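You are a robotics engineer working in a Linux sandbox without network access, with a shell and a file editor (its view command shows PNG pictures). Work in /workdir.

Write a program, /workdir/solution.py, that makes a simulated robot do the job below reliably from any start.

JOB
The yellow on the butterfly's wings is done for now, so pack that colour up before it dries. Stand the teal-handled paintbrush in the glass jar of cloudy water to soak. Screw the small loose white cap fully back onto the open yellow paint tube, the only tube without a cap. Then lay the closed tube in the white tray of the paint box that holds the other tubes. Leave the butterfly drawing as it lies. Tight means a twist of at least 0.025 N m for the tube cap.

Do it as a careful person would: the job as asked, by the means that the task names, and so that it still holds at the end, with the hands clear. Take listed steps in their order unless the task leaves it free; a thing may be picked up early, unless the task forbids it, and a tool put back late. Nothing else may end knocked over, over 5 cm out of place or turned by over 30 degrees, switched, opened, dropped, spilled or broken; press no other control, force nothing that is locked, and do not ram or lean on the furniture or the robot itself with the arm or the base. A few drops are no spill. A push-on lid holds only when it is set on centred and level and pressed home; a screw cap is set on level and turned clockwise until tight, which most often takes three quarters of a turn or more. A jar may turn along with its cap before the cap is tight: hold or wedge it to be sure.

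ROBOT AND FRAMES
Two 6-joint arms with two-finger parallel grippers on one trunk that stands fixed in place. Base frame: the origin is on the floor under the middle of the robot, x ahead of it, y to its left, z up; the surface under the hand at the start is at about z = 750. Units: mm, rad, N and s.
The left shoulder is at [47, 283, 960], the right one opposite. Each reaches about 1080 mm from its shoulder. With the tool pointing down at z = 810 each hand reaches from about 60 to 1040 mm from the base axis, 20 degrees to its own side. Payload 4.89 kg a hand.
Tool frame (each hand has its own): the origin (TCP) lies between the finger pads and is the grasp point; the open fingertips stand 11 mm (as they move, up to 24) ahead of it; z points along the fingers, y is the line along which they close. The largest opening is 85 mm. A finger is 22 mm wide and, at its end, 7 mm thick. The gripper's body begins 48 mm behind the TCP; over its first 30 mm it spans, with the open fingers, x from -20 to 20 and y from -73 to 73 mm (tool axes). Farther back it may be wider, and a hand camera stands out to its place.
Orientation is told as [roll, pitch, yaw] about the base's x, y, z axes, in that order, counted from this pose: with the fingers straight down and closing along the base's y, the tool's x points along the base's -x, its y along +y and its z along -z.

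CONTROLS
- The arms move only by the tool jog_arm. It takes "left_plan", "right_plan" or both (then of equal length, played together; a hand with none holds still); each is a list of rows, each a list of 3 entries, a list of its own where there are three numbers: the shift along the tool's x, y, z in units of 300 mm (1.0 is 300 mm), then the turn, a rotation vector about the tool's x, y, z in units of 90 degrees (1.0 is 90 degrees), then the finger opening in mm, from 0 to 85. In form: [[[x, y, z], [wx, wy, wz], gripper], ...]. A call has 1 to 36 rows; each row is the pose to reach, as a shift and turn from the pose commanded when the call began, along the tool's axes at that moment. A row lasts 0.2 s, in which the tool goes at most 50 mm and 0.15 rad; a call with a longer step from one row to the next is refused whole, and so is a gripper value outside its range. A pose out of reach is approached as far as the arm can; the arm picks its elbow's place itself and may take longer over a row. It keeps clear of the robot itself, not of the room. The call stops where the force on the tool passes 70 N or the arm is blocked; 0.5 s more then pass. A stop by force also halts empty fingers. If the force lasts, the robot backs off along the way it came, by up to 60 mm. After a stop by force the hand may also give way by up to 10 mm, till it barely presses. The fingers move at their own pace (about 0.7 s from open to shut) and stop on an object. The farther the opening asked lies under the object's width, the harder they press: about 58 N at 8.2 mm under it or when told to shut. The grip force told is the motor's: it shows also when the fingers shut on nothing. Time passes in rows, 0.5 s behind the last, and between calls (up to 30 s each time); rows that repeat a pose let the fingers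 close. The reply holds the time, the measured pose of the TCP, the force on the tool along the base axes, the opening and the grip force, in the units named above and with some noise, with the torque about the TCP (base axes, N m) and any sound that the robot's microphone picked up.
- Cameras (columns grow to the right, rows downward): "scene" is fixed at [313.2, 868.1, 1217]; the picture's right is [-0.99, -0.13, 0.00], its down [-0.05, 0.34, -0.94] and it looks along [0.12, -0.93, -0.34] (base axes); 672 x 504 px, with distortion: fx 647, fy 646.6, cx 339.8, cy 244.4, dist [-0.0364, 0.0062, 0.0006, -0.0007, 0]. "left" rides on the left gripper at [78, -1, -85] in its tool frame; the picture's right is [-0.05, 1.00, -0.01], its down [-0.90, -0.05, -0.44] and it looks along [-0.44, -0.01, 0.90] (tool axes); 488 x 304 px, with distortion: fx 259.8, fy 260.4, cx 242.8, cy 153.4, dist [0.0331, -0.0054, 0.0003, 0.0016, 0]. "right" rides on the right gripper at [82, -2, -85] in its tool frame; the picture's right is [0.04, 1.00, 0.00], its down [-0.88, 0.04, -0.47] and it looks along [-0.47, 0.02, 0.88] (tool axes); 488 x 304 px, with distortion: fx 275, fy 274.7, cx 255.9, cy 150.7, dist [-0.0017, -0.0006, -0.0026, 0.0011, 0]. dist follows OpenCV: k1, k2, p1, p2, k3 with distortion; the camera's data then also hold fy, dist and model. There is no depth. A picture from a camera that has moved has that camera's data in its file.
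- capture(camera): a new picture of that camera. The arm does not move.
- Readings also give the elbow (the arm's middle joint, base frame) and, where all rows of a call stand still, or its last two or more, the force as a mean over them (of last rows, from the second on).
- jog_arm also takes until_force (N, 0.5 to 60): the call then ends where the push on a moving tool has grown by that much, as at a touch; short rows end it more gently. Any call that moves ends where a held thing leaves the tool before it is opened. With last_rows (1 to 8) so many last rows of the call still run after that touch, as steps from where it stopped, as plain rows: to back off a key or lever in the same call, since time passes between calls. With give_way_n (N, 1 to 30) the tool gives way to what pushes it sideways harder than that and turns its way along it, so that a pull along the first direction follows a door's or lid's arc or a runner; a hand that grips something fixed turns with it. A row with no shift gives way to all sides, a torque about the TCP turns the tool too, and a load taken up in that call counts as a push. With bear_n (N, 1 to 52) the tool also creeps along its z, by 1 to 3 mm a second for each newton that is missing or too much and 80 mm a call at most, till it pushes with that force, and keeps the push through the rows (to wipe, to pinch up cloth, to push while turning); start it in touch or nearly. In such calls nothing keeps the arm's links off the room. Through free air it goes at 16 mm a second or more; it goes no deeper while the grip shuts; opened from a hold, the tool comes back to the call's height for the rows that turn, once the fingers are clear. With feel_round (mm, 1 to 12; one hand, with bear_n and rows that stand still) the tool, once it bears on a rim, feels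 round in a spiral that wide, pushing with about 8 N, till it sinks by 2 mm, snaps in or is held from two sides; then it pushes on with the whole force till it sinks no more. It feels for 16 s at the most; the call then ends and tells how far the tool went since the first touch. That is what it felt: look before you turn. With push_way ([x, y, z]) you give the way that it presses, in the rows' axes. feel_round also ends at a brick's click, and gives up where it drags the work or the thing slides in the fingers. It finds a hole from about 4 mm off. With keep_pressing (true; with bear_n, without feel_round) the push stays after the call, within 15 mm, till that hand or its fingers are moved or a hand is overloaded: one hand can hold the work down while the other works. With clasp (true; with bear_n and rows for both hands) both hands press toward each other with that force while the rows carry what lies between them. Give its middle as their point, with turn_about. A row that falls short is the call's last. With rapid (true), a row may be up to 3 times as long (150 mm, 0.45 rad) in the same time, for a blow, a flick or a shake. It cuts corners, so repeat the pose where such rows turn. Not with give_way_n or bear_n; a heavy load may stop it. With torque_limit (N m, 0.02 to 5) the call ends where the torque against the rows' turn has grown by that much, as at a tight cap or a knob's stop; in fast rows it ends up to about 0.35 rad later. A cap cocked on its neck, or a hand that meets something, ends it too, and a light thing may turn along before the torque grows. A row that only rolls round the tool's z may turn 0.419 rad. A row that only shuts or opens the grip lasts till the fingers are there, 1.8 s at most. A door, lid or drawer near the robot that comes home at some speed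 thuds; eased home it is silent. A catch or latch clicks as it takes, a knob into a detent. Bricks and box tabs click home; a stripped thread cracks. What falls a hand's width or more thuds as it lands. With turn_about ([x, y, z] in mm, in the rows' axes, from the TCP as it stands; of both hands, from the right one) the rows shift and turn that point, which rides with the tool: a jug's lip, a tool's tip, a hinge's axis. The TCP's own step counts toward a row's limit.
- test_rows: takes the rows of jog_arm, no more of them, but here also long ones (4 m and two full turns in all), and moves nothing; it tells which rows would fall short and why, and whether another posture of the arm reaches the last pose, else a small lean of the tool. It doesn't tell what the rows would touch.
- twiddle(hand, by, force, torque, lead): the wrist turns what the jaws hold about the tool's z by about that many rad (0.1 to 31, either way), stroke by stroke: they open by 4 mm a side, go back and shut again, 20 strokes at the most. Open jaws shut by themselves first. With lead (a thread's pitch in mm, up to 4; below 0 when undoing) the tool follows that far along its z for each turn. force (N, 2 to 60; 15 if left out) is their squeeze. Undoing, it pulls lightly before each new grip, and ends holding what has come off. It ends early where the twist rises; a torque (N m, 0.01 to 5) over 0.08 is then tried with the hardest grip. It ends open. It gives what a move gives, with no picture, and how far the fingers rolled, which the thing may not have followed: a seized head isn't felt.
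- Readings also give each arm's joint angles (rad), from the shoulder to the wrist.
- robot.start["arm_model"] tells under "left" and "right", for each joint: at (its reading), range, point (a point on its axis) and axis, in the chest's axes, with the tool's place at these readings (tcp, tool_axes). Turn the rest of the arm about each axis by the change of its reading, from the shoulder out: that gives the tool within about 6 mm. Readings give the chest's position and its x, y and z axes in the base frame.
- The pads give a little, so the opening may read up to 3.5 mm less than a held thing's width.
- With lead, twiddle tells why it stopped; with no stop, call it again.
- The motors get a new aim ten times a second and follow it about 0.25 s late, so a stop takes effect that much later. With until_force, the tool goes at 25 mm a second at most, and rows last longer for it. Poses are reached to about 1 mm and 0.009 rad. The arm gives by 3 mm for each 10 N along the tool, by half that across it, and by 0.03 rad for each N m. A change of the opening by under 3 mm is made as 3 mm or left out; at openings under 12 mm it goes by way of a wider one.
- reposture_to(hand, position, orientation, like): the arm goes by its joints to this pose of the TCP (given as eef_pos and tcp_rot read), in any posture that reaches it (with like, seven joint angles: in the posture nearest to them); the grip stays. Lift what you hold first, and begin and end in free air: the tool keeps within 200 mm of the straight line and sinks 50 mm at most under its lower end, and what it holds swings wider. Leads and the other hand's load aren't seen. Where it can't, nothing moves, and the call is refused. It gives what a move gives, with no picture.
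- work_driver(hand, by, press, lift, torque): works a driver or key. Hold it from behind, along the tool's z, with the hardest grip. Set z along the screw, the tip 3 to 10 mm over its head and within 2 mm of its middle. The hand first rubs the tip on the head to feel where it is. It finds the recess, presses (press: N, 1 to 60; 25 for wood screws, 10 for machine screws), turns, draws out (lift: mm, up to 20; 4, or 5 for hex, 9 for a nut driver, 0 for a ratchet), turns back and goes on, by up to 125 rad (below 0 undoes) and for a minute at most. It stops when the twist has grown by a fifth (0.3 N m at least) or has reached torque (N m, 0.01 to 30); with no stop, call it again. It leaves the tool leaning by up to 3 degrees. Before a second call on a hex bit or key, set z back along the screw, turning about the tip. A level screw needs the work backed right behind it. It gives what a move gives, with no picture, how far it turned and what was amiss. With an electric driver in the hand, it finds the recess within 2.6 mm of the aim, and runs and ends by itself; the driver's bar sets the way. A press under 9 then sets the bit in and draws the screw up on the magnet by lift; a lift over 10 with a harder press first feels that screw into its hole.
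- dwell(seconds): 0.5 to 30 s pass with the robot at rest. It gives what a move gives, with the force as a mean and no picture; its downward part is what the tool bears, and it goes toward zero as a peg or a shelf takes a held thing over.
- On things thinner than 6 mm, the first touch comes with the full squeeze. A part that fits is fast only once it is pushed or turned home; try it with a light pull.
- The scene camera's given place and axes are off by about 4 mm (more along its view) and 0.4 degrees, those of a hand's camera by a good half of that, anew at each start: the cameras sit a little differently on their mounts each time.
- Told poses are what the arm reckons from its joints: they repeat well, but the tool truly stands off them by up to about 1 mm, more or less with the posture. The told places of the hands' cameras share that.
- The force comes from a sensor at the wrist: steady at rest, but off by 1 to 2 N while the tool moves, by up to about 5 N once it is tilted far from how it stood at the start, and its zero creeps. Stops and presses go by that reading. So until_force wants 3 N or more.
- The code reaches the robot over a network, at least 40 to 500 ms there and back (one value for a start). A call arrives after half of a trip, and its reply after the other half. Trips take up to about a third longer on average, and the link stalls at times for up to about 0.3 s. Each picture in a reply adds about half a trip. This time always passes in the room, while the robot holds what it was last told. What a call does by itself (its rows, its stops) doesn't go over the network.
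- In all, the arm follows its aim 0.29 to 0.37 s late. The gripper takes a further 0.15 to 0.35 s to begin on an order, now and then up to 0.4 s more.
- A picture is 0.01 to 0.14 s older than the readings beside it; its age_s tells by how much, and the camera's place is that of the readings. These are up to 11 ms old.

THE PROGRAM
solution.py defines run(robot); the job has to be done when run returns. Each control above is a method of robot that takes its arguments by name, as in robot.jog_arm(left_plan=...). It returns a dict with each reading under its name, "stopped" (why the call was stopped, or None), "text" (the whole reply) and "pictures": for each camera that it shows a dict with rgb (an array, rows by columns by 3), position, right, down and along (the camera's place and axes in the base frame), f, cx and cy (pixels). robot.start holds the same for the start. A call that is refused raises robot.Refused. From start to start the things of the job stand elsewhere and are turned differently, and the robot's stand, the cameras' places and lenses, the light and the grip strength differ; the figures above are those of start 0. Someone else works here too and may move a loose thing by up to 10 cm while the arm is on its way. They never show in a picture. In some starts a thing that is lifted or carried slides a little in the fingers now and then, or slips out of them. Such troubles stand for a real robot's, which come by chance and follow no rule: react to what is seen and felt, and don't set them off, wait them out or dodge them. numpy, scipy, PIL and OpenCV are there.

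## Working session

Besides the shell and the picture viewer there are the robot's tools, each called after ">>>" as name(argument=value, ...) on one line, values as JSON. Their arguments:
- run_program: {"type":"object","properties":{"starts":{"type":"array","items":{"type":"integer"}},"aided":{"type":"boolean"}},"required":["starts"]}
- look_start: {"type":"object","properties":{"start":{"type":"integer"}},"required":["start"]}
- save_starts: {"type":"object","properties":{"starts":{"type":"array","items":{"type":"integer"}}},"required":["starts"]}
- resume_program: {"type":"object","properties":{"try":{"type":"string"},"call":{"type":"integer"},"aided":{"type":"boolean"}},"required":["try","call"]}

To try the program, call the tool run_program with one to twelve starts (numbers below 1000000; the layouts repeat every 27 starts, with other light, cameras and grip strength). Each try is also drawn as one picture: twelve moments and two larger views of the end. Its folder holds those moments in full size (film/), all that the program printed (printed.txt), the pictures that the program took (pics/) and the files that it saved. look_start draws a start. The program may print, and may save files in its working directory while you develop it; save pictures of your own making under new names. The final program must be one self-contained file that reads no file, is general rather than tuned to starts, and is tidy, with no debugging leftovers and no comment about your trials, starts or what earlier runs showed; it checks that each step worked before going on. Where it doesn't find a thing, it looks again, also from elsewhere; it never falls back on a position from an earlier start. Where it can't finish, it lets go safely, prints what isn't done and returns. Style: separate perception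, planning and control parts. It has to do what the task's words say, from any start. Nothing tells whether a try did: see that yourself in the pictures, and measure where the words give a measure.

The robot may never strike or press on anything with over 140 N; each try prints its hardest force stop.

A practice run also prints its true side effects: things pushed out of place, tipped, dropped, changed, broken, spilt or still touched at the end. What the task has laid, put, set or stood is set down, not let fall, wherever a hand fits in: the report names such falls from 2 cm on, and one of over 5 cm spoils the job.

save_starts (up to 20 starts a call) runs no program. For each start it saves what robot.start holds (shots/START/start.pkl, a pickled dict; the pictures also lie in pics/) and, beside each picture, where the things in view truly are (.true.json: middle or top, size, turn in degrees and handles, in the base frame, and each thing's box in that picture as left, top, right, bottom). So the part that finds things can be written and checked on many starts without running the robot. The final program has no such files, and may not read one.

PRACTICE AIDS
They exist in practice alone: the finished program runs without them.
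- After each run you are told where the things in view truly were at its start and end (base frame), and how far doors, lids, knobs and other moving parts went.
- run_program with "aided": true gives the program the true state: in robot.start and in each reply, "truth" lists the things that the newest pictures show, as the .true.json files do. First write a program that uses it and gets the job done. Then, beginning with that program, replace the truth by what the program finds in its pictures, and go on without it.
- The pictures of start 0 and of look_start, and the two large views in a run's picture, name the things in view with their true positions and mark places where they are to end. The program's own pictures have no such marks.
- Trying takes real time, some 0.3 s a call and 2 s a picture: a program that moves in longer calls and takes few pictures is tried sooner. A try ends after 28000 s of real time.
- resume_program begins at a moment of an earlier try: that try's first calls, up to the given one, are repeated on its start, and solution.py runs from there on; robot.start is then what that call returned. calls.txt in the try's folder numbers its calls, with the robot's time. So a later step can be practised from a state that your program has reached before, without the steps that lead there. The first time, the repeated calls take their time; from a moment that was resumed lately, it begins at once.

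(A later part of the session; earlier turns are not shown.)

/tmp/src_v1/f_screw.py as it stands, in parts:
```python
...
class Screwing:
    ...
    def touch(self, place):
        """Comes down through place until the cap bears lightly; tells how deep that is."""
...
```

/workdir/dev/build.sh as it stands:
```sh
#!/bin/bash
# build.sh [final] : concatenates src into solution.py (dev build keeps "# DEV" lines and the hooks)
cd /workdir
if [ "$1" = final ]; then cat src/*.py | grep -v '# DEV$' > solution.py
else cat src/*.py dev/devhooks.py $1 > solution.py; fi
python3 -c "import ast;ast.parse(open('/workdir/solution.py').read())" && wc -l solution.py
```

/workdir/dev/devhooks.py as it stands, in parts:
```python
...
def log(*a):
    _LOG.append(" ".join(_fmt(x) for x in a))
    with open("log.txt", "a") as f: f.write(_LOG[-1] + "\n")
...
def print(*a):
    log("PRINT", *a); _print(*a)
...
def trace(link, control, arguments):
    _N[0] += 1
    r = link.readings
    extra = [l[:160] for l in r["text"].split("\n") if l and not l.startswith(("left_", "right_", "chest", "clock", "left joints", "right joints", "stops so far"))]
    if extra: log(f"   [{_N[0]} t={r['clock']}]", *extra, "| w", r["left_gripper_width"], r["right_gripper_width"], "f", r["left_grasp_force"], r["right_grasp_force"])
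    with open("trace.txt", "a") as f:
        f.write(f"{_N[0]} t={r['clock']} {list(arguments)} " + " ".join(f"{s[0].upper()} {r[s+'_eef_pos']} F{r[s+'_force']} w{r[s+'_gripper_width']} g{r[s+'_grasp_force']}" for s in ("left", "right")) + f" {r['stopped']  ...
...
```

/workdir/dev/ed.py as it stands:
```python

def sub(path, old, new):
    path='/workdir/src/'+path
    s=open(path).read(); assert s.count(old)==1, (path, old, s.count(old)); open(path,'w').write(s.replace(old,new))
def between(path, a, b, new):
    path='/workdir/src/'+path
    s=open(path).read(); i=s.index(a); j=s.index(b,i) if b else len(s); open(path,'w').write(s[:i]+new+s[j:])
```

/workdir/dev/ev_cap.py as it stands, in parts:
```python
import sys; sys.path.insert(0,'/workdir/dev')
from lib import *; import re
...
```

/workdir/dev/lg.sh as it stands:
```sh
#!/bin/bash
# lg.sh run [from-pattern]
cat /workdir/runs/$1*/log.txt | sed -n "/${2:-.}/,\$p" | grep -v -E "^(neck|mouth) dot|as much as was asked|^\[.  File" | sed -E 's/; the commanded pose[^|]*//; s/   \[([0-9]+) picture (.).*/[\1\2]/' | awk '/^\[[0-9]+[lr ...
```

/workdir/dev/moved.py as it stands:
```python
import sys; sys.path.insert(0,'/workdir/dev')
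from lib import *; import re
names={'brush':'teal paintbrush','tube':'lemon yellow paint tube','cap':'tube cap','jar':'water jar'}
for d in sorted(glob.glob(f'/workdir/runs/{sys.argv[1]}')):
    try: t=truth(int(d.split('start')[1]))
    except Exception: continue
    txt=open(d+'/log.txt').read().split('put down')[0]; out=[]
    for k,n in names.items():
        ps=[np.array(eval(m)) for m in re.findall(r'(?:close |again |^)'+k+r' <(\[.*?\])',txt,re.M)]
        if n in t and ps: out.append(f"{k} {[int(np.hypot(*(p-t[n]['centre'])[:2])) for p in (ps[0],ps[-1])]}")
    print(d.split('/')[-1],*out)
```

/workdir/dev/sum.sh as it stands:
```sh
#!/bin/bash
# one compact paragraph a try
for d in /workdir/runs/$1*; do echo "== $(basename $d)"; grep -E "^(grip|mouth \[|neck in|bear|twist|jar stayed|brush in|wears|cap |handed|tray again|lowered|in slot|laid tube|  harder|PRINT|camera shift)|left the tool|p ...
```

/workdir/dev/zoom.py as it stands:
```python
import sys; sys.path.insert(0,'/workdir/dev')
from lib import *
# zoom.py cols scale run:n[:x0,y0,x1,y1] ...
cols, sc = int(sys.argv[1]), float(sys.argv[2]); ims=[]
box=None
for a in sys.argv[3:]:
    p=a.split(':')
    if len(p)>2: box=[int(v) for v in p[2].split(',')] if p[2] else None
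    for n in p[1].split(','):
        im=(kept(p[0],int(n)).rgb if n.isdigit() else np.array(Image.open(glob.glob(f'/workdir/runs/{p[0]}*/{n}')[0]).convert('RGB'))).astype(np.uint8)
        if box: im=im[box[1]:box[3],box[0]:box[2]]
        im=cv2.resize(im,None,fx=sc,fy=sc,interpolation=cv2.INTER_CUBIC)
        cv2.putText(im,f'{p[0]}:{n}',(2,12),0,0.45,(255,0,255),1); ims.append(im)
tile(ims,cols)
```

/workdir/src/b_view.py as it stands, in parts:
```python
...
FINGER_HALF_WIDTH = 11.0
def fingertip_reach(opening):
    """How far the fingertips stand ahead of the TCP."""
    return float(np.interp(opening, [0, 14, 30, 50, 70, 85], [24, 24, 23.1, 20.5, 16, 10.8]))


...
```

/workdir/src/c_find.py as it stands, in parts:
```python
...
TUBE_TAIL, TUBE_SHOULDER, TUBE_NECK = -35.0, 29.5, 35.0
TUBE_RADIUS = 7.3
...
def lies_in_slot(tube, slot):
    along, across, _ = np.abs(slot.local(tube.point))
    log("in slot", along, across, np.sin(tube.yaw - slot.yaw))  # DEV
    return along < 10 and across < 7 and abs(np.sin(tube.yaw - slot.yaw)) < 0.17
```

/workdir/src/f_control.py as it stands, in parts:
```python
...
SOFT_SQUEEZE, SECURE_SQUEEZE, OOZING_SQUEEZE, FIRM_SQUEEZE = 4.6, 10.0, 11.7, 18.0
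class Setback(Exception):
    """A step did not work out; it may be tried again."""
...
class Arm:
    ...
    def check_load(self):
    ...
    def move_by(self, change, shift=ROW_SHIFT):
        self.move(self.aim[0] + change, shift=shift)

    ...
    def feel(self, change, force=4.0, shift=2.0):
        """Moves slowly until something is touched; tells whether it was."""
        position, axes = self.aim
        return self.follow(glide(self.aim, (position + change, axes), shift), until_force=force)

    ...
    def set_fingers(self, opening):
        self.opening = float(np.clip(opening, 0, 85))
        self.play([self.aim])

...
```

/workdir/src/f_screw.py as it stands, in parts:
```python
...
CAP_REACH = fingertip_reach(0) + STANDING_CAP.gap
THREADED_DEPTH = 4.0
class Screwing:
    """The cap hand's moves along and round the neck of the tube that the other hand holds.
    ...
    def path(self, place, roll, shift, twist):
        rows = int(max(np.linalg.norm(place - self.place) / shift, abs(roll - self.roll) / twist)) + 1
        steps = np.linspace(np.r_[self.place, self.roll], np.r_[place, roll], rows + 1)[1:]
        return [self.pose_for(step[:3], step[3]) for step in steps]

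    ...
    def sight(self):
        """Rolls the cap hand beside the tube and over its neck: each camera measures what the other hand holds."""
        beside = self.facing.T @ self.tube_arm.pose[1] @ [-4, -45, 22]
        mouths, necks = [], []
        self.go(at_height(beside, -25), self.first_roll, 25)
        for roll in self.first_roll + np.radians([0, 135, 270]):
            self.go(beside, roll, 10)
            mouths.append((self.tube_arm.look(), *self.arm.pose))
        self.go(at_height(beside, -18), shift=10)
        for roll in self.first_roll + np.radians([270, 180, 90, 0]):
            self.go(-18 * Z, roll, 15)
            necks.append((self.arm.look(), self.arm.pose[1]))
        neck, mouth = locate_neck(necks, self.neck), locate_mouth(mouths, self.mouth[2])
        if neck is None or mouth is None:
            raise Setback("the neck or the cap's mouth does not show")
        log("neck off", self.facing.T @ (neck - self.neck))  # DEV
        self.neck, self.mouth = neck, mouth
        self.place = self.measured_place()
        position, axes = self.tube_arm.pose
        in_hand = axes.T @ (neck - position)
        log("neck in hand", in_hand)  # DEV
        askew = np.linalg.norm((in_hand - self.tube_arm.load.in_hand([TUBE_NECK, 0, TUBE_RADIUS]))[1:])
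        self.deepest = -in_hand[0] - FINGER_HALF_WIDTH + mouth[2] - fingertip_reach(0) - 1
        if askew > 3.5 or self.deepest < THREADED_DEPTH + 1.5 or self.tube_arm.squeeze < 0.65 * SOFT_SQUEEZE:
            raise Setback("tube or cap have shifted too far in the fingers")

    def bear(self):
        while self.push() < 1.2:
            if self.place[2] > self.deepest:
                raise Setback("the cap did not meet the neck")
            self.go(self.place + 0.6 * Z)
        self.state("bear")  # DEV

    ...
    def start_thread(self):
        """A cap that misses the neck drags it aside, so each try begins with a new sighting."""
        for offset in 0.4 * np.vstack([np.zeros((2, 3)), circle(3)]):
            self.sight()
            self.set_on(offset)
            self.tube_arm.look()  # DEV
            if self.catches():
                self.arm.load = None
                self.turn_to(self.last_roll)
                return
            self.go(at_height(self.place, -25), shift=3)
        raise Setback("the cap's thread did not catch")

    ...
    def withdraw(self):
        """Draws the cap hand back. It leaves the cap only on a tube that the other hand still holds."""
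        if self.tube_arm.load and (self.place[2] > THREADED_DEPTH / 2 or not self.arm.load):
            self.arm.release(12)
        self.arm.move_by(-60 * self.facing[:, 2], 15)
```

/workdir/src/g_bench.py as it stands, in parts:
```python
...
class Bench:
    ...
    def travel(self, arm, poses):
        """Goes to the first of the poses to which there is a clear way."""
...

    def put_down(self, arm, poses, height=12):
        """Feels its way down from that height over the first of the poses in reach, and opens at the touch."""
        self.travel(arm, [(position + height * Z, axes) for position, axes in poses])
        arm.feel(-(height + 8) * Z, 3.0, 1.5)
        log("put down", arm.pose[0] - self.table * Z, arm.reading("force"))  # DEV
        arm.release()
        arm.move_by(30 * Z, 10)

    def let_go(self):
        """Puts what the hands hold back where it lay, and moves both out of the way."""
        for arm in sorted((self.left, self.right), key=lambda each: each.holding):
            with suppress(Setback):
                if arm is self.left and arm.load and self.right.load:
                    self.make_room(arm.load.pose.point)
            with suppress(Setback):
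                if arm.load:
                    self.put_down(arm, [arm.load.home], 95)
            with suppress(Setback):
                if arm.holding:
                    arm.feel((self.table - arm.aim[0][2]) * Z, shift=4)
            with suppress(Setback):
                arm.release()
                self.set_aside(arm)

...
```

```bash
cd /workdir && cat > /tmp/e.py <<'EOF'
import sys; sys.path.insert(0,'/workdir/dev')
from ed import *
sub('f_screw.py','THREADED_DEPTH / 2 or','THREADED_DEPTH - 1 or')
sub('g_bench.py','''    def put_down(self, arm, poses, height=12):
        """Feels its way down from that height over the first of the poses in reach, and opens at the touch."""
        self.travel(arm, [(position + height * Z, axes) for position, axes in poses])
        arm.feel(-(height + 8) * Z, 3.0, 1.5)
''','''    def put_down(self, arm, poses, overhang=0):
        """Feels its way down to the first pose in reach. The load may hang lower than it was taken by overhang."""
        self.travel(arm, [(position + (12 + overhang) * Z, axes) for position, axes in poses])
        if not (overhang and arm.feel(-overhang * Z, 5.0, 3.0)):
            arm.feel(-20 * Z, 3.0, 1.5)
''')
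sub('g_bench.py','[arm.load.home], 95)','[arm.load.home], overhang=80)')
EOF
python3 /tmp/e.py; for s in 30 37 40; do echo == $s; dev/lg.sh 031_start$s "^slot" | grep -v "^tube fit" | cut -c1-140; done
```

```text
== 30
slot <[946.0, -132.5, 755.9] 3.2d s=0.00>
[210r]tube fit 1.22 1.13 0 1.61 1.00
again tube <[480.0, 62.3, 755.9] 180.6d s=1.13>
touch True 755.83 755.93
  squeeze 15.20 16.10 2.90
  squeeze 14.75 16.10 3.80
   [231 t=521.6] stopped in row 1 (right hand): the held thing left the tool| w 22.00 15.20 f 0.10 1.90
  squeeze 14.30 15.20 1.80
   [236 t=530.2] stopped in row 1 (right hand): the held thing left the tool| w 22.00 14.90 f 0.00 4.20
  squeeze 13.85 14.90 4.40
  squeeze 13.40 14.90 5.20
grip tube 13.40 14.90 5.20 [-0.1, -0.3, -0.1]
[244r]tray again <[908.4, -203.4, 755.9] 3.2d s=0.87> [-0.19, -0.67, 0.0]
lowered [-0.37, -0.44, -0.26] 14.30 4.00 [-0.3, -0.2, 0.0] 0.07
[250r][254r]tray again <[908.7, -202.7, 755.9] 3.2d s=0.94> [0.04, 0.05, 0.0]
laid tube <[942.8, -132.6, 755.9] 1.5d s=0.76>
in slot 3.27 0.09 -0.03
== 37
slot <[922.1, -175.4, 753.0] 2.3d s=0.00>
[215r]tube fit 1.25 1.04 0 1.64 1.00
again tube <[464.8, 30.4, 753.0] 178.9d s=1.04>
touch True 753.23 753.03
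  squeeze 15.20 15.60 1.60
  squeeze 14.75 15.60 3.20
   [234 t=456.4] stopped in row 1 (right hand): the held thing left the tool| w 22.40 15.60 f 0.10 3.60
  squeeze 14.30 15.60 3.60
  squeeze 13.85 14.80 7.00
grip tube 13.85 14.80 7.00 [-0.9, 0.5, 0.1]
[242r]tray again <[883.8, -245.1, 753.0] 2.2d s=0.88> [0.17, -0.08, 0.0]
lowered [-0.95, 0.26, 0.25] 14.80 7.10 [-1.2, -0.5, -0.1] 0.00
[248r][252r]tray again <[883.8, -245.1, 753.0] 2.3d s=0.95> [0.14, -0.07, 0.0]
laid tube <[913.0, -173.3, 753.0] 4.7d s=0.77>
in slot 9.18 2.55 0.04
== 40
slot <[893.5, -366.4, 754.9] 353.0d s=0.00>
[277r]tube fit 1.24 1.09 0 1.69 1.00
again tube <[473.3, -91.1, 754.9] 169.4d s=1.09>
touch True 755.33 754.93
  squeeze 15.20 16.00 2.00
  squeeze 14.75 16.00 3.60
  squeeze 14.30 15.70 4.30
   [297 t=627.8] stopped in row 1 (right hand): the held thing left the tool| w 22.10 16.60 f 0.00 0.00
  squeeze 13.85 14.40 3.40
  squeeze 13.40 14.40 4.30
  squeeze 12.95 14.40 4.80
grip tube 12.95 14.40 4.80 [0.3, 1.5, 0.2]
[309r]tray again <[844.8, -427.1, 754.9] 353.1d s=0.86> [0.55, 1.78, 0.0]
lowered [0.31, 1.0, 0.45] 14.40 5.10 [0.6, 1.5, 0.7] 0.00
[315r][319r]tray again <[844.3, -428.8, 754.9] 353.0d s=0.96> [0.1, 0.02, 0.0]
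laid tube <[890.8, -366.5, 754.9] -4.7d s=0.80>
in slot 2.77 0.48 0.04
```

```bash
cd /workdir && cat > /tmp/e.py <<'EOF'
import sys; sys.path.insert(0,'/workdir/dev')
from ed import *
sub('c_find.py','return along < 10 and','return along < 15 and')
EOF
python3 /tmp/e.py; cat > /tmp/plans.py <<'EOF'
class _P(dict):
    def get(self, key, default=None):
        _AT[:] = {2: [2, "hang"], 4: [3, "hang"], 5: [1, "loose"], 7: [2, "loose"]}[key]
        return []
PLANS = _P()
_AT = []
_turn_to = Screwing.turn_to
def _inj_turn(self, roll):
    _turn_to(self, roll)
    _AT[0] -= 1
    if _AT[0] == 0:
        log("INJECT", _AT[1])
        if _AT[1] == "loose":
            raise Setback("injected")
        was = self.tube_arm.opening
        self.tube_arm.set_fingers(30); self.arm.move_by(-70 * self.facing[:, 2], 15); self.tube_arm.set_fingers(was)
        self.tube_arm.check_load()
Screwing.turn_to = _inj_turn
EOF
dev/build.sh "dev/inject.py /tmp/plans.py"
```

```text
1843 solution.py
```

>>> run_program(starts=[2,4,5,7], aided=true)

```text
start 2: the program ran to its end; ended at 972 s after 406 calls; force stops 0; side effects: none; picture: runs/032_start2/film.png
truly, at the start (base frame, mm): teal paintbrush middle [491.0, 249.0, 754.0], turned 3.0 degrees; water jar middle [365.0, 330.0, 797.0], turned 100.0 degrees; lemon yellow paint tube middle [452.0, -3.0, 756.0], turned -89.0 degrees; moulded tube tray middle [868.0, -293.0, 758.0], turned -89.0 degrees; butterfly drawing middle [783.0, -64.0, 751.0], its own corners [[632.0, 38.0, 752.0], [637.0, -172.0, 752.0], [934.0, -166.0, 752.0], [929.0, 44.0, 752.0]], 100% lying open; tube cap middle [458.0, -102.0, 757.0], turned -45.0 degrees; paint-stained palette middle [677.0, -315.0, 759.0], turned -63.0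 degrees; tube cap middle [791.0, -223.0, 760.0], turned 91.0 degrees; tube cap middle [790.0, -240.0, 760.0], turned 91.0 degrees; tube cap middle [790.0, -257.0, 760.0], turned 91.0 degrees; eraser middle [543.0, 175.0, 756.0], turned -64.0 degrees; tube cap middle [791.0, -274.0, 760.0], turned 91.0 degrees; tube cap middle [791.0, -291.0, 760.0], turned 91.0 degrees; crimson lake paint tube middle [827.0, -222.0, 760.0], turned 91.0 degrees; scarlet lake paint tube middle [826.0, -239.0, 760.0], turned 91.0 degrees; tube cap middle [792.0, -308.0, 760.0], turned 91.0 degrees
truly, at the end (base frame, mm): teal paintbrush middle [359.0, 352.0, 839.0], turned 27.0 degrees; water jar middle [365.0, 330.0, 797.0], turned 100.0 degrees; lemon yellow paint tube middle [909.0, -220.0, 760.0], turned 92.0 degrees; moulded tube tray middle [868.0, -293.0, 758.0], turned -89.0 degrees; butterfly drawing middle [783.0, -64.0, 751.0], its own corners [[632.0, 38.0, 752.0], [637.0, -172.0, 752.0], [934.0, -166.0, 752.0], [929.0, 44.0, 752.0]], 100% lying open; colour test sheet middle [658.0, 332.0, 751.0], its own corners [[544.0, 392.0, 752.0], [564.0, 245.0, 752.0], [772.0, 273.0, 752.0], [752.0, 420.0, 752.0]], 100% lying open; eraser middle [543.0, 175.0, 756.0], turned -64.0 degrees; paint-stained palette middle [677.0, -315.0, 759.0], turned -63.0 degrees; ruler middle [706.0, 512.0, 752.0], turned 29.0 degrees; mixing dish middle [739.0, -507.0, 761.0], turned -120.0 degrees; cotton rag middle [660.0, -631.0, 756.0], its own corners [[576.0, -592.0, 752.0], [580.0, -695.0, 771.0], [723.0, -634.0, 765.0], [738.0, -561.0, 752.0]], 53% lying open
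Setback: tube or cap have shifted too far in the fingers.
Setback: the tube was coming loose in the fingers.

start 4: the program ran to its end; ended at 1305 s after 602 calls; force stops 0; side effects: none; picture: runs/032_start4/film.png
truly, at the start (base frame, mm): teal paintbrush middle [535.0, 237.0, 756.0], turned 3.0 degrees; water jar middle [414.0, 106.0, 798.0], turned 10.0 degrees; lemon yellow paint tube middle [495.0, -16.0, 757.0], turned -89.0 degrees; moulded tube tray middle [910.0, -307.0, 759.0], turned -89.0 degrees; butterfly drawing middle [826.0, -77.0, 753.0], its own corners [[676.0, 25.0, 753.0], [680.0, -185.0, 753.0], [977.0, -179.0, 753.0], [973.0, 30.0, 753.0]], 100% lying open; paint-stained palette middle [712.0, -325.0, 761.0], turned -77.0 degrees; eraser middle [649.0, 203.0, 758.0], turned -112.0 degrees; tube cap middle [833.0, -305.0, 762.0], turned 91.0 degrees; tube cap middle [834.0, -322.0, 762.0], turned 91.0 degrees; tube cap middle [834.0, -339.0, 762.0], turned 91.0 degrees; tube cap middle [833.0, -288.0, 762.0], turned 91.0 degrees; tube cap middle [832.0, -271.0, 762.0], turned 91.0 degrees; tube cap middle [834.0, -356.0, 762.0], turned 91.0 degrees; tube cap middle [832.0, -254.0, 762.0], turned 91.0 degrees; tube cap middle [835.0, -373.0, 762.0], turned 91.0 degrees; mixing dish middle [722.0, -497.0, 763.0], turned -65.0 degrees
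truly, at the end (base frame, mm): teal paintbrush middle [405.0, 127.0, 840.0], turned 34.0 degrees; water jar middle [414.0, 106.0, 798.0], turned 10.0 degrees; lemon yellow paint tube middle [951.0, -232.0, 762.0], turned -86.0 degrees; moulded tube tray middle [910.0, -307.0, 759.0], turned -89.0 degrees; butterfly drawing middle [826.0, -77.0, 753.0], its own corners [[676.0, 25.0, 753.0], [680.0, -185.0, 753.0], [977.0, -179.0, 753.0], [973.0, 30.0, 753.0]], 100% lying open; colour test sheet middle [702.0, 319.0, 753.0], its own corners [[588.0, 379.0, 753.0], [608.0, 232.0, 753.0], [816.0, 260.0, 753.0], [796.0, 406.0, 753.0]], 100% lying open; eraser middle [649.0, 203.0, 758.0], turned -112.0 degrees; paint-stained palette middle [712.0, -325.0, 761.0], turned -77.0 degrees; ruler middle [706.0, 498.0, 754.0], turned 14.0 degrees; mixing dish middle [722.0, -497.0, 763.0], turned -65.0 degrees
Setback: the cap is not in the fingers.
Setback: the tube is not in the fingers.

start 5: the program ran to its end; ended at 612 s after 286 calls; force stops 0; side effects: none; picture: runs/032_start5/film.png
truly, at the start (base frame, mm): teal paintbrush middle [571.0, 176.0, 753.0], turned 177.0 degrees; water jar middle [504.0, 404.0, 796.0], turned 39.0 degrees; lemon yellow paint tube middle [489.0, -66.0, 755.0], turned -96.0 degrees; moulded tube tray middle [858.0, -414.0, 757.0], turned -97.0 degrees; butterfly drawing middle [808.0, -175.0, 750.0], its own corners [[673.0, -52.0, 751.0], [647.0, -261.0, 751.0], [942.0, -297.0, 751.0], [968.0, -89.0, 751.0]], 100% lying open; tube cap middle [504.0, -166.0, 756.0], turned -138.0 degrees; eraser middle [637.0, 89.0, 755.0], turned -105.0 degrees; colour test sheet middle [740.0, 235.0, 750.0], its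 own corners [[636.0, 310.0, 751.0], [635.0, 162.0, 751.0], [845.0, 160.0, 751.0], [846.0, 308.0, 751.0]], 100% lying open; paint-stained palette middle [666.0, -400.0, 759.0], turned -139.0 degrees; tube cap middle [792.0, -333.0, 759.0], turned 83.0 degrees; tube cap middle [789.0, -350.0, 759.0], turned 83.0 degrees; tube cap middle [786.0, -367.0, 759.0], turned 83.0 degrees; tube cap middle [785.0, -384.0, 759.0], turned 83.0 degrees; crimson lake paint tube middle [828.0, -338.0, 759.0], turned 83.0 degrees; scarlet lake paint tube middle [825.0, -355.0, 759.0], turned 83.0 degrees; tube cap middle [782.0, -401.0, 759.0], turned 83.0 degrees
truly, at the end (base frame, mm): teal paintbrush middle [504.0, 427.0, 838.0], turned 106.0 degrees; water jar middle [504.0, 404.0, 796.0], turned 39.0 degrees; lemon yellow paint tube middle [911.0, -348.0, 759.0], turned 83.0 degrees; moulded tube tray middle [858.0, -414.0, 757.0], turned -97.0 degrees; butterfly drawing middle [808.0, -175.0, 750.0], its own corners [[673.0, -52.0, 751.0], [647.0, -261.0, 751.0], [942.0, -297.0, 751.0], [968.0, -89.0, 751.0]], 100% lying open; paint-stained palette middle [666.0, -400.0, 759.0], turned -139.0 degrees; mixing dish middle [705.0, -585.0, 761.0], turned -84.0 degrees; tube cap middle [778.0, -435.0, 759.0], turned 83.0 degrees; tube cap middle [781.0, -418.0, 759.0], turned 83.0 degrees; colour test sheet middle [740.0, 235.0, 750.0], its own corners [[636.0, 310.0, 751.0], [635.0, 162.0, 751.0], [845.0, 160.0, 751.0], [846.0, 308.0, 751.0]], 100% lying open
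Setback: injected.

start 7: the program ran to its end; ended at 537 s after 287 calls; force stops 0; side effects: none; picture: runs/032_start7/film.png
truly, at the start (base frame, mm): teal paintbrush middle [527.0, 216.0, 753.0], turned -5.0 degrees; water jar middle [361.0, 265.0, 796.0], turned -38.0 degrees; lemon yellow paint tube middle [457.0, -30.0, 755.0], turned -97.0 degrees; moulded tube tray middle [833.0, -370.0, 757.0], turned -96.0 degrees; butterfly drawing middle [778.0, -131.0, 750.0], its own corners [[641.0, -11.0, 751.0], [619.0, -220.0, 751.0], [914.0, -251.0, 751.0], [936.0, -42.0, 751.0]], 100% lying open; tube cap middle [465.0, -136.0, 756.0], turned -127.0 degrees; eraser middle [599.0, 165.0, 755.0], turned -78.0 degrees; paint-stained palette middle [635.0, -376.0, 758.0], turned -135.0 degrees; tube cap middle [765.0, -290.0, 759.0], turned 84.0 degrees; tube cap middle [762.0, -307.0, 759.0], turned 84.0 degrees; tube cap middle [760.0, -324.0, 759.0], turned 84.0 degrees; colour test sheet middle [703.0, 278.0, 750.0], its own corners [[598.0, 351.0, 751.0], [599.0, 203.0, 751.0], [809.0, 204.0, 751.0], [808.0, 352.0, 751.0]], 100% lying open; tube cap middle [759.0, -341.0, 759.0], turned 84.0 degrees
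truly, at the end (base frame, mm): teal paintbrush middle [352.0, 286.0, 838.0], turned 27.0 degrees; water jar middle [361.0, 265.0, 796.0], turned -38.0 degrees; lemon yellow paint tube middle [882.0, -301.0, 761.0], turned 86.0 degrees; moulded tube tray middle [833.0, -370.0, 757.0], turned -96.0 degrees; butterfly drawing middle [778.0, -131.0, 750.0], its own corners [[641.0, -11.0, 751.0], [619.0, -220.0, 751.0], [914.0, -251.0, 751.0], [936.0, -42.0, 751.0]], 100% lying open; paint-stained palette middle [635.0, -376.0, 758.0], turned -135.0 degrees; eraser middle [599.0, 165.0, 755.0], turned -78.0 degrees; colour test sheet middle [703.0, 278.0, 750.0], its own corners [[598.0, 351.0, 751.0], [599.0, 203.0, 751.0], [809.0, 204.0, 751.0], [808.0, 352.0, 751.0]], 100% lying open; mixing dish middle [687.0, -552.0, 760.0], turned -49.0 degrees; tube cap middle [751.0, -409.0, 759.0], turned 84.0 degrees; tube cap middle [750.0, -426.0, 759.0], turned 84.0 degrees; tube cap middle [753.0, -392.0, 759.0], turned 84.0 degrees; tube cap middle [755.0, -375.0, 759.0], turned 84.0 degrees; tube cap middle [756.0, -358.0, 759.0], turned 84.0 degrees; tube cap middle [759.0, -341.0, 759.0], turned 84.0 degrees; tube cap middle [760.0, -324.0, 759.0], turned 84.0 degrees
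Setback: injected.
```

```bash
cd /workdir && sed -i 's/PRINT|camera shift/PRINT|INJECT|put down|camera shift/' dev/sum.sh; dev/sum.sh 032 | cut -c1-1700
```

```text
== 032_start2
brush 6.6/29.2;cap upright s=0.00;tube 15.6/4.8;cap 10.5/55.6;m[-0.38, 0.1, 0.18];n[-17.78, 0.17, 16.53];PRINT Setback: tube or cap have shifted too far in the fingers.;put down [457.6, -100.9, 32.07] [0.5, 0.6, -0.2];put down [470.5, -1.4, 23.87] [0.7, -0.4, 1.4];cap upright s=0.00;[162 t=402.0] row 1 (right hand): LEFT| w 23.80 17.20 f 0.00 1.20;tube 14.8/6.3;cap 10.5/34.4;m[1.11, 0.01, 0.26];n[-19.46, 0.37, 16.19];b2.2;b5.0;harder 10.10 12.50 16.40;PRINT Setback: the tube was coming loose in the fingers.;put down [469.5, -3.3, 28.37] [-0.4, -0.9, 0.8];tube 14.8/4.9;harder 10.55 13.70 20.10;T0.029@3.02;T0.081@3.07;put down [439.1, -5.6, 24.27] [0.1, -1.0, 1.2];tube 14.8/5.6;lowered [-0.21, -0.37, 0.46] 14.80 5.10 [-0.3, -0.1, 1.5] 0.00;laid tube s=0.80;in slot 1.46 1.88 -0.05;
== 032_start4
brush 6.5/85.5;cap upright s=0.00;tube 15.8/4.9;cap 10.4/53.4;m[0.96, 0.74, 5.55];n[-17.89, 0.17, 17.15];b-1.4;b-1.3;b-1.4;[151 t=314.0] heard: thud row 11 (left hand): LEFT| w 5.00 15.80 f 0.40 3.80;harder 2.70 2.50 0.10;PRINT Setback: the cap is not in the fingers.;put down [512.2, -14.6, 23.97] [-0.2, 0.2, 0.8];cap lying s=0.00;cap 10.8/52.6;handed 9.70 25.90 [2.0, -0.3, 0.1];put down [468.6, -99.6, 31.07] [0.3, 0.3, 1.0];cap upright s=0.00;tube 15.5/4.7;cap 10.4/54.5;m[0.53, 0.0, -0.26];n[-18.75, -0.23, 17.43];b0.1;INJECT hang;harder 11.45 11.20 0.60;PRINT Setback: the tube is not in the fingers.;put down [468.0, -99.2, 26.17] [0.4, 0.8, 0.5];cap upright s=0.00;[359 t=806.2] row 1 (right hand): LEFT| w 23.80 15.10 f 0.10 0.70;tube 14.4/5.7;put down [387.2, -16.5, 23.77] [0.0, 0.1, 0.5];cap upright s=0.00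;tube 14.4/5.0;cap 10.1/56.6;m[0.25, 0.01, -0.02];n[-19.7, 0.03, 17.57];b3.0;b3.9;b4.1;harder 10.10 13.00 24.10;T0.023@3.67;T0.096@3.72;put down [390.3, -49.1, 23.97] [0.1, -0.1, 0.3];tube 14.8/4.7;lowered [0.49, -0.73, -0.25] 14.80 3.90 [0.2, -0.5, 0.1] 0.00;laid tube s=0.80;in slot 1.06 0.86 0.08;
== 032_start5
brush 6.8/55.2;cap upright s=0.00;[74 t=151.8] row 1 (right hand): LEFT| w 85.20 15.90 f 0.20 6.60;tube 15.9/6.1;cap 10.4/32.1;m[-0.02, 0.07, 0.39];n[-18.91, -0.1, 17.24];b3.4;INJECT loose;PRINT Setback: injected.;put down [504.9, -67.8, 24.77] [1.1, 0.1, -0.3];tube 15.6/8.8;harder 11.00 14.80 22.50;T0.053@2.81;T0.109@2.86;put down [474.7, -64.2, 24.98] [0.5, 0.3, -0.1];tube 15.6/9.5;lowered [0.5, 0.33, -0.54] 15.60 9.60 [0.9, -0.1, -0.8] 0.00;laid tube s=0.79;in slot 3.06 0.24 0.01;
== 032_start7
brush 6.8/75.7;cap upright s=0.00;tube 15.6/5.7;cap 10.4/49.4;m[0.23, 0.08, 0.33];n[-18.37, 0.01, 16.78];b2.6;b2.8;INJECT loose;PRINT Setback: injected.;put down [474.0, -32.1, 22.87] [0.8, 0.5, 1.2];tube 15.6/5.8;harder 11.00 14.40 24.30;T0.027@2.22;T0.075@2.27;put down [442.6, -24.9, 25.17] [0.5, 0.8, 1.1];tube 15.6/4.8;lowered [-0.19, -0.34, 0.46] 15.20 2.20 [0.6, 0.3, 0.6] 0.00;laid tube s=0.85;in slot 1.76 0.52 0.01;
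```

```bash
cd /workdir && cat > dev/sq.py <<'EOF'
import re,sys
run,a,b=sys.argv[1],int(sys.argv[2]),int(sys.argv[3]); last=None; acc=[]
side=sys.argv[4] if len(sys.argv)>4 else 'R'
def flush():
    if acc: print(f"{acc[0][0]}-{acc[-1][0]} t{acc[0][1]:.0f} w{last} g{sum(x[2] for x in acc)/len(acc):.1f}",end='; ')
for l in open(f'/workdir/runs/{run}/trace.txt'):
    m=re.match(r'(\d+) t=(\S+) .* '+side+r' \[[^]]*\] F\[[^]]*\] w(\S+) g(\S+)',l)
    if not m or not a<=int(m[1])<=b: continue
    if m[3]!=last or (acc and abs(float(m[4])-sum(x[2] for x in acc)/len(acc))>1): flush(); acc=[]
    last=m[3]; acc.append((int(m[1]),float(m[2]),float(m[4])))
flush(); print()
EOF
python3 dev/sq.py 032_start2 60 250; echo; python3 dev/sq.py 031_start35 60 275; echo; python3 dev/sq.py 032_start7 250 285; echo;  python3 dev/sq.py 032_start4 80 152 L; dev/lg.sh 032_start2 "neck in hand" | grep -E "^(bear|turn|pull|neck in|\[.*turn|PRINT)" | head -14 | cut -c1-110
```

```text
60-64 t140 w32.4 g0.1; 65-65 t148 w18.3 g0.0; 66-67 t150 w16.0 g2.8; 68-68 t154 w23.8 g0.2; 69-69 t156 w18.3 g0.5; 70-72 t158 w15.6 g4.9; 73-119 t167 w15.6 g2.8; 120-122 t292 w15.2 g2.0; 123-124 t304 w21.4 g0.1; 125-127 t308 w28.9 g0.1; 128-128 t318 w84.6 g0.2; 130-134 t324 w49.9 g0.1; 136-136 t342 w84.6 g0.0; 138-148 t347 w49.9 g0.1; 150-156 t378 w32.8 g0.1; 157-157 t392 w18.7 g0.4; 158-159 t394 w16.0 g3.5; 160-160 t398 w23.0 g0.1; 161-161 t400 w18.3 g0.5; 162-162 t402 w17.2 g1.2; 163-163 t404 w15.2 g1.9; 164-164 t406 w22.6 g0.1; 165-165 t408 w17.6 g0.1; 166-167 t410 w15.2 g1.5; 168-168 t414 w21.8 g0.0; 169-169 t416 w17.2 g0.4; 170-171 t418 w14.8 g3.8; 172-172 t422 w21.1 g0.1; 173-173 t424 w16.4 g0.1; 174-176 t426 w14.8 g6.0; 177-196 t434 w14.4 g4.8; 197-198 t484 w14.4 g3.6; 200-202 t492 w14.4 g2.6; 204-250 t501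 w14.0 g2.9; 

60-61 t119 w32.6 g0.1; 62-62 t121 w18.5 g0.0; 63-63 t123 w18.1 g1.0; 64-64 t125 w15.9 g3.7; 65-65 t127 w23.3 g0.1; 66-66 t128 w18.5 g0.0; 67-185 t130 w15.5 g4.7; 186-199 t349 w15.5 g4.1; 200-265 t372 w15.2 g3.6; 266-269 t487 w15.2 g2.5; 270-271 t492 w14.4 g0.2; 272-272 t496 w13.3 g6.5; 273-275 t498 w11.1 g0.1; 

251-255 t480 w85.2 g0.1; 258-258 t492 w50.4 g0.0; 260-263 t494 w32.5 g0.1; 264-264 t501 w18.4 g0.0; 265-266 t503 w15.9 g2.4; 267-267 t506 w22.8 g0.1; 268-268 t507 w17.6 g0.1; 269-271 t509 w15.6 g4.3; 272-278 t516 w15.2 g2.6; 280-281 t524 w20.0 g0.1; 282-285 t529 w85.2 g0.1; 

80-80 t173 w50.0 g0.1; 82-88 t176 w27.4 g0.1; 89-93 t189 w10.4 g53.4; 94-95 t204 w9.4 g40.5; 97-102 t212 w8.6 g38.6; 104-150 t227 w8.6 g35.6; 151-151 t314 w5.0 g0.4; 152-152 t316 w2.5 g0.1; 
neck in hand [-17.78, 0.17, 16.53]
PRINT Setback: tube or cap have shifted too far in the fingers.
neck in hand [-19.46, 0.37, 16.19]
bear [0.0, 0.0, 2.7] [-0.2, -0.2, 2.2] RF [0.0, -0.0, 1.5] T -5 14.00 3.00 10.50 34.80
[244r]turn [0.0, 0.0, 2.9] [-0.3, -0.0, 2.8] RF [0.0, -0.0, 0.1] T 0 14.00 2.40 10.50 34.10
bear [0.0, 0.0, 5.3] [-0.0, -0.4, 5.0] RF [-0.1, 0.7, 1.9] T -4 14.00 2.30 10.50 33.60
PRINT Setback: the tube was coming loose in the fingers.
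```

```bash
cd /workdir && grep -E "picture right" runs/032_start2/log.txt | sed -E 's/[^0-9]*([0-9]+).*/\1/' | tr '\n' ' '; python3 dev/zoom.py 4 2 032_start2:94,98,199,203,244:180,90,330,290 2>&1 | tail -1
```

```text
37 39 41 43 45 47 49 51 53 55 57 97 99 101 129 131 133 135 137 139 141 143 145 147 149 199 201 203 244 272 274 276 278 280 348 355 357 359 361 363 364 366 393 398 402 IndexError: list index out of range
```

```bash
cd /workdir && python3 dev/zoom.py 5 2 032_start2:97,199,203,244,348:190,90,320,290
```

```text
(no output)
```

View /tmp/a.png

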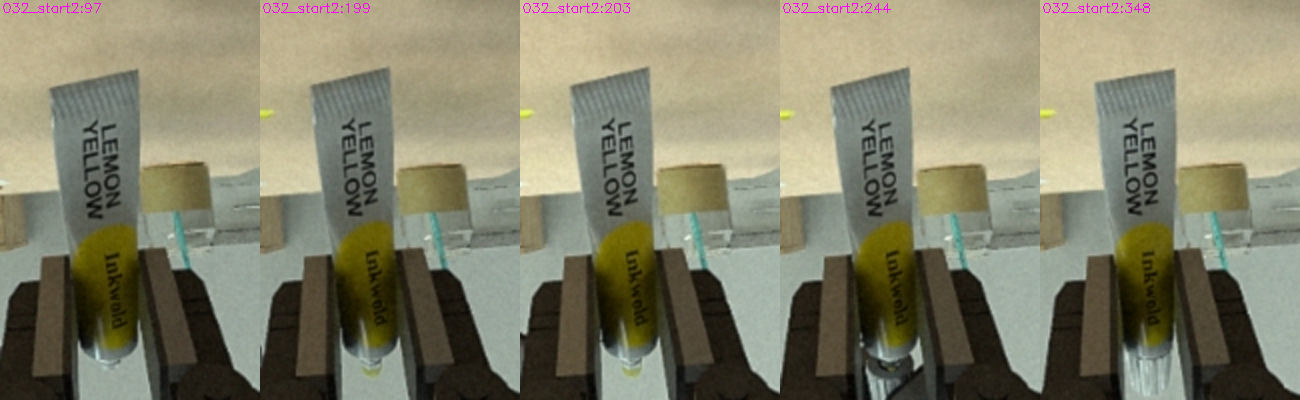

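```bash
cd /workdir && cat > /tmp/e.py <<'EOF'
import sys; sys.path.insert(0,'/workdir/dev')
from ed import *
between('f_screw.py','''        position, axes = self.tube_arm.pose
        in_hand = axes.T @ (neck - position)''','    def bear(self)','''
    def check_holds(self):
        """Tube and cap have to sit as they were taken, and leave room between the fingers of the two hands."""
        position, axes = self.tube_arm.pose
        in_hand = axes.T @ (self.neck - position)
        log("neck in hand", in_hand)  # DEV
        askew = np.linalg.norm((in_hand - self.tube_arm.load.in_hand([TUBE_NECK, 0, TUBE_RADIUS]))[1:])
        self.deepest = -in_hand[0] - FINGER_HALF_WIDTH + self.mouth[2] - fingertip_reach(0) - 1
        if np.linalg.norm(self.mouth - CAP_REACH * Z) > 3.5:
            raise Setback("the cap has shifted in the fingers")
        if askew > 3.5 or self.deepest < THREADED_DEPTH + 1.5 or self.tube_arm.squeeze < SOFT_SQUEEZE / 2:
            raise Setback("the tube has shifted in the fingers")

''')
sub('f_screw.py','''            self.sight()
''','''            self.sight()
            self.check_holds()
''')
sub('f_screw.py','''    def bear(self):
''','''    def bear(self):
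        """Advances until the tube's hand feels the cap."""
''')
EOF
python3 /tmp/e.py; sed -n '/def sight/,/def set_on/p' src/f_screw.py
```

```text
    def sight(self):
        """Rolls the cap hand beside the tube and over its neck: each camera measures what the other hand holds."""
        beside = self.facing.T @ self.tube_arm.pose[1] @ [-4, -45, 22]
        mouths, necks = [], []
        self.go(at_height(beside, -25), self.first_roll, 25)
        for roll in self.first_roll + np.radians([0, 135, 270]):
            self.go(beside, roll, 10)
            mouths.append((self.tube_arm.look(), *self.arm.pose))
        self.go(at_height(beside, -18), shift=10)
        for roll in self.first_roll + np.radians([270, 180, 90, 0]):
            self.go(-18 * Z, roll, 15)
            necks.append((self.arm.look(), self.arm.pose[1]))
        neck, mouth = locate_neck(necks, self.neck), locate_mouth(mouths, self.mouth[2])
        if neck is None or mouth is None:
            raise Setback("the neck or the cap's mouth does not show")
        log("neck off", self.facing.T @ (neck - self.neck))  # DEV
        self.neck, self.mouth = neck, mouth
        self.place = self.measured_place()

    def check_holds(self):
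        """Tube and cap have to sit as they were taken, and leave room between the fingers of the two hands."""
        position, axes = self.tube_arm.pose
        in_hand = axes.T @ (self.neck - position)
        log("neck in hand", in_hand)  # DEV
        askew = np.linalg.norm((in_hand - self.tube_arm.load.in_hand([TUBE_NECK, 0, TUBE_RADIUS]))[1:])
        self.deepest = -in_hand[0] - FINGER_HALF_WIDTH + self.mouth[2] - fingertip_reach(0) - 1
        if np.linalg.norm(self.mouth - CAP_REACH * Z) > 3.5:
            raise Setback("the cap has shifted in the fingers")
        if askew > 3.5 or self.deepest < THREADED_DEPTH + 1.5 or self.tube_arm.squeeze < SOFT_SQUEEZE / 2:
            raise Setback("the tube has shifted in the fingers")

    def bear(self):
        """Advances until the tube's hand feels the cap."""
        while self.push() < 1.2:
            if self.place[2] > self.deepest:
                raise Setback("the cap did not meet the neck")
            self.go(self.place + 0.6 * Z)
        self.state("bear")  # DEV

    def set_on(self, offset):
```

```bash
cd /workdir && python3 dev/moved.py '03[12]*'; dev/build.sh
```

```text
031_start28 brush [9, 8] tube [2, 0] cap [2, 0] jar [2, 2]
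031_start30 brush [12, 11] tube [0, 1] cap [0, 0] jar [2, 2]
031_start35 brush [3, 7] tube [3, 102] jar [1, 0]
031_start36 brush [10, 9] tube [2, 1] jar [0, 4]
031_start37 brush [7, 12] tube [1, 1] cap [1, 0] jar [3, 2]
031_start38 brush [11, 3] tube [0, 1] cap [3, 0] jar [5, 2]
031_start39 brush [3, 9] tube [2, 1] cap [0, 0] jar [6, 1]
031_start40 brush [4, 3] tube [4, 1] cap [1, 1] jar [1, 3]
031_start41 brush [12, 10] tube [1, 0] cap [1, 1] jar [4, 3]
031_start43 brush [12, 8] tube [5, 2] cap [2, 0] jar [2, 6]
032_start2 brush [2, 5] tube [0, 1] cap [1, 0] jar [3, 1]
032_start4 brush [4, 10] tube [0, 0] jar [0, 0]
032_start5 brush [1, 6] tube [3, 1] cap [1, 0] jar [5, 3]
032_start7 brush [4, 4] tube [3, 0] cap [1, 0] jar [1, 1]
1795 solution.py
```

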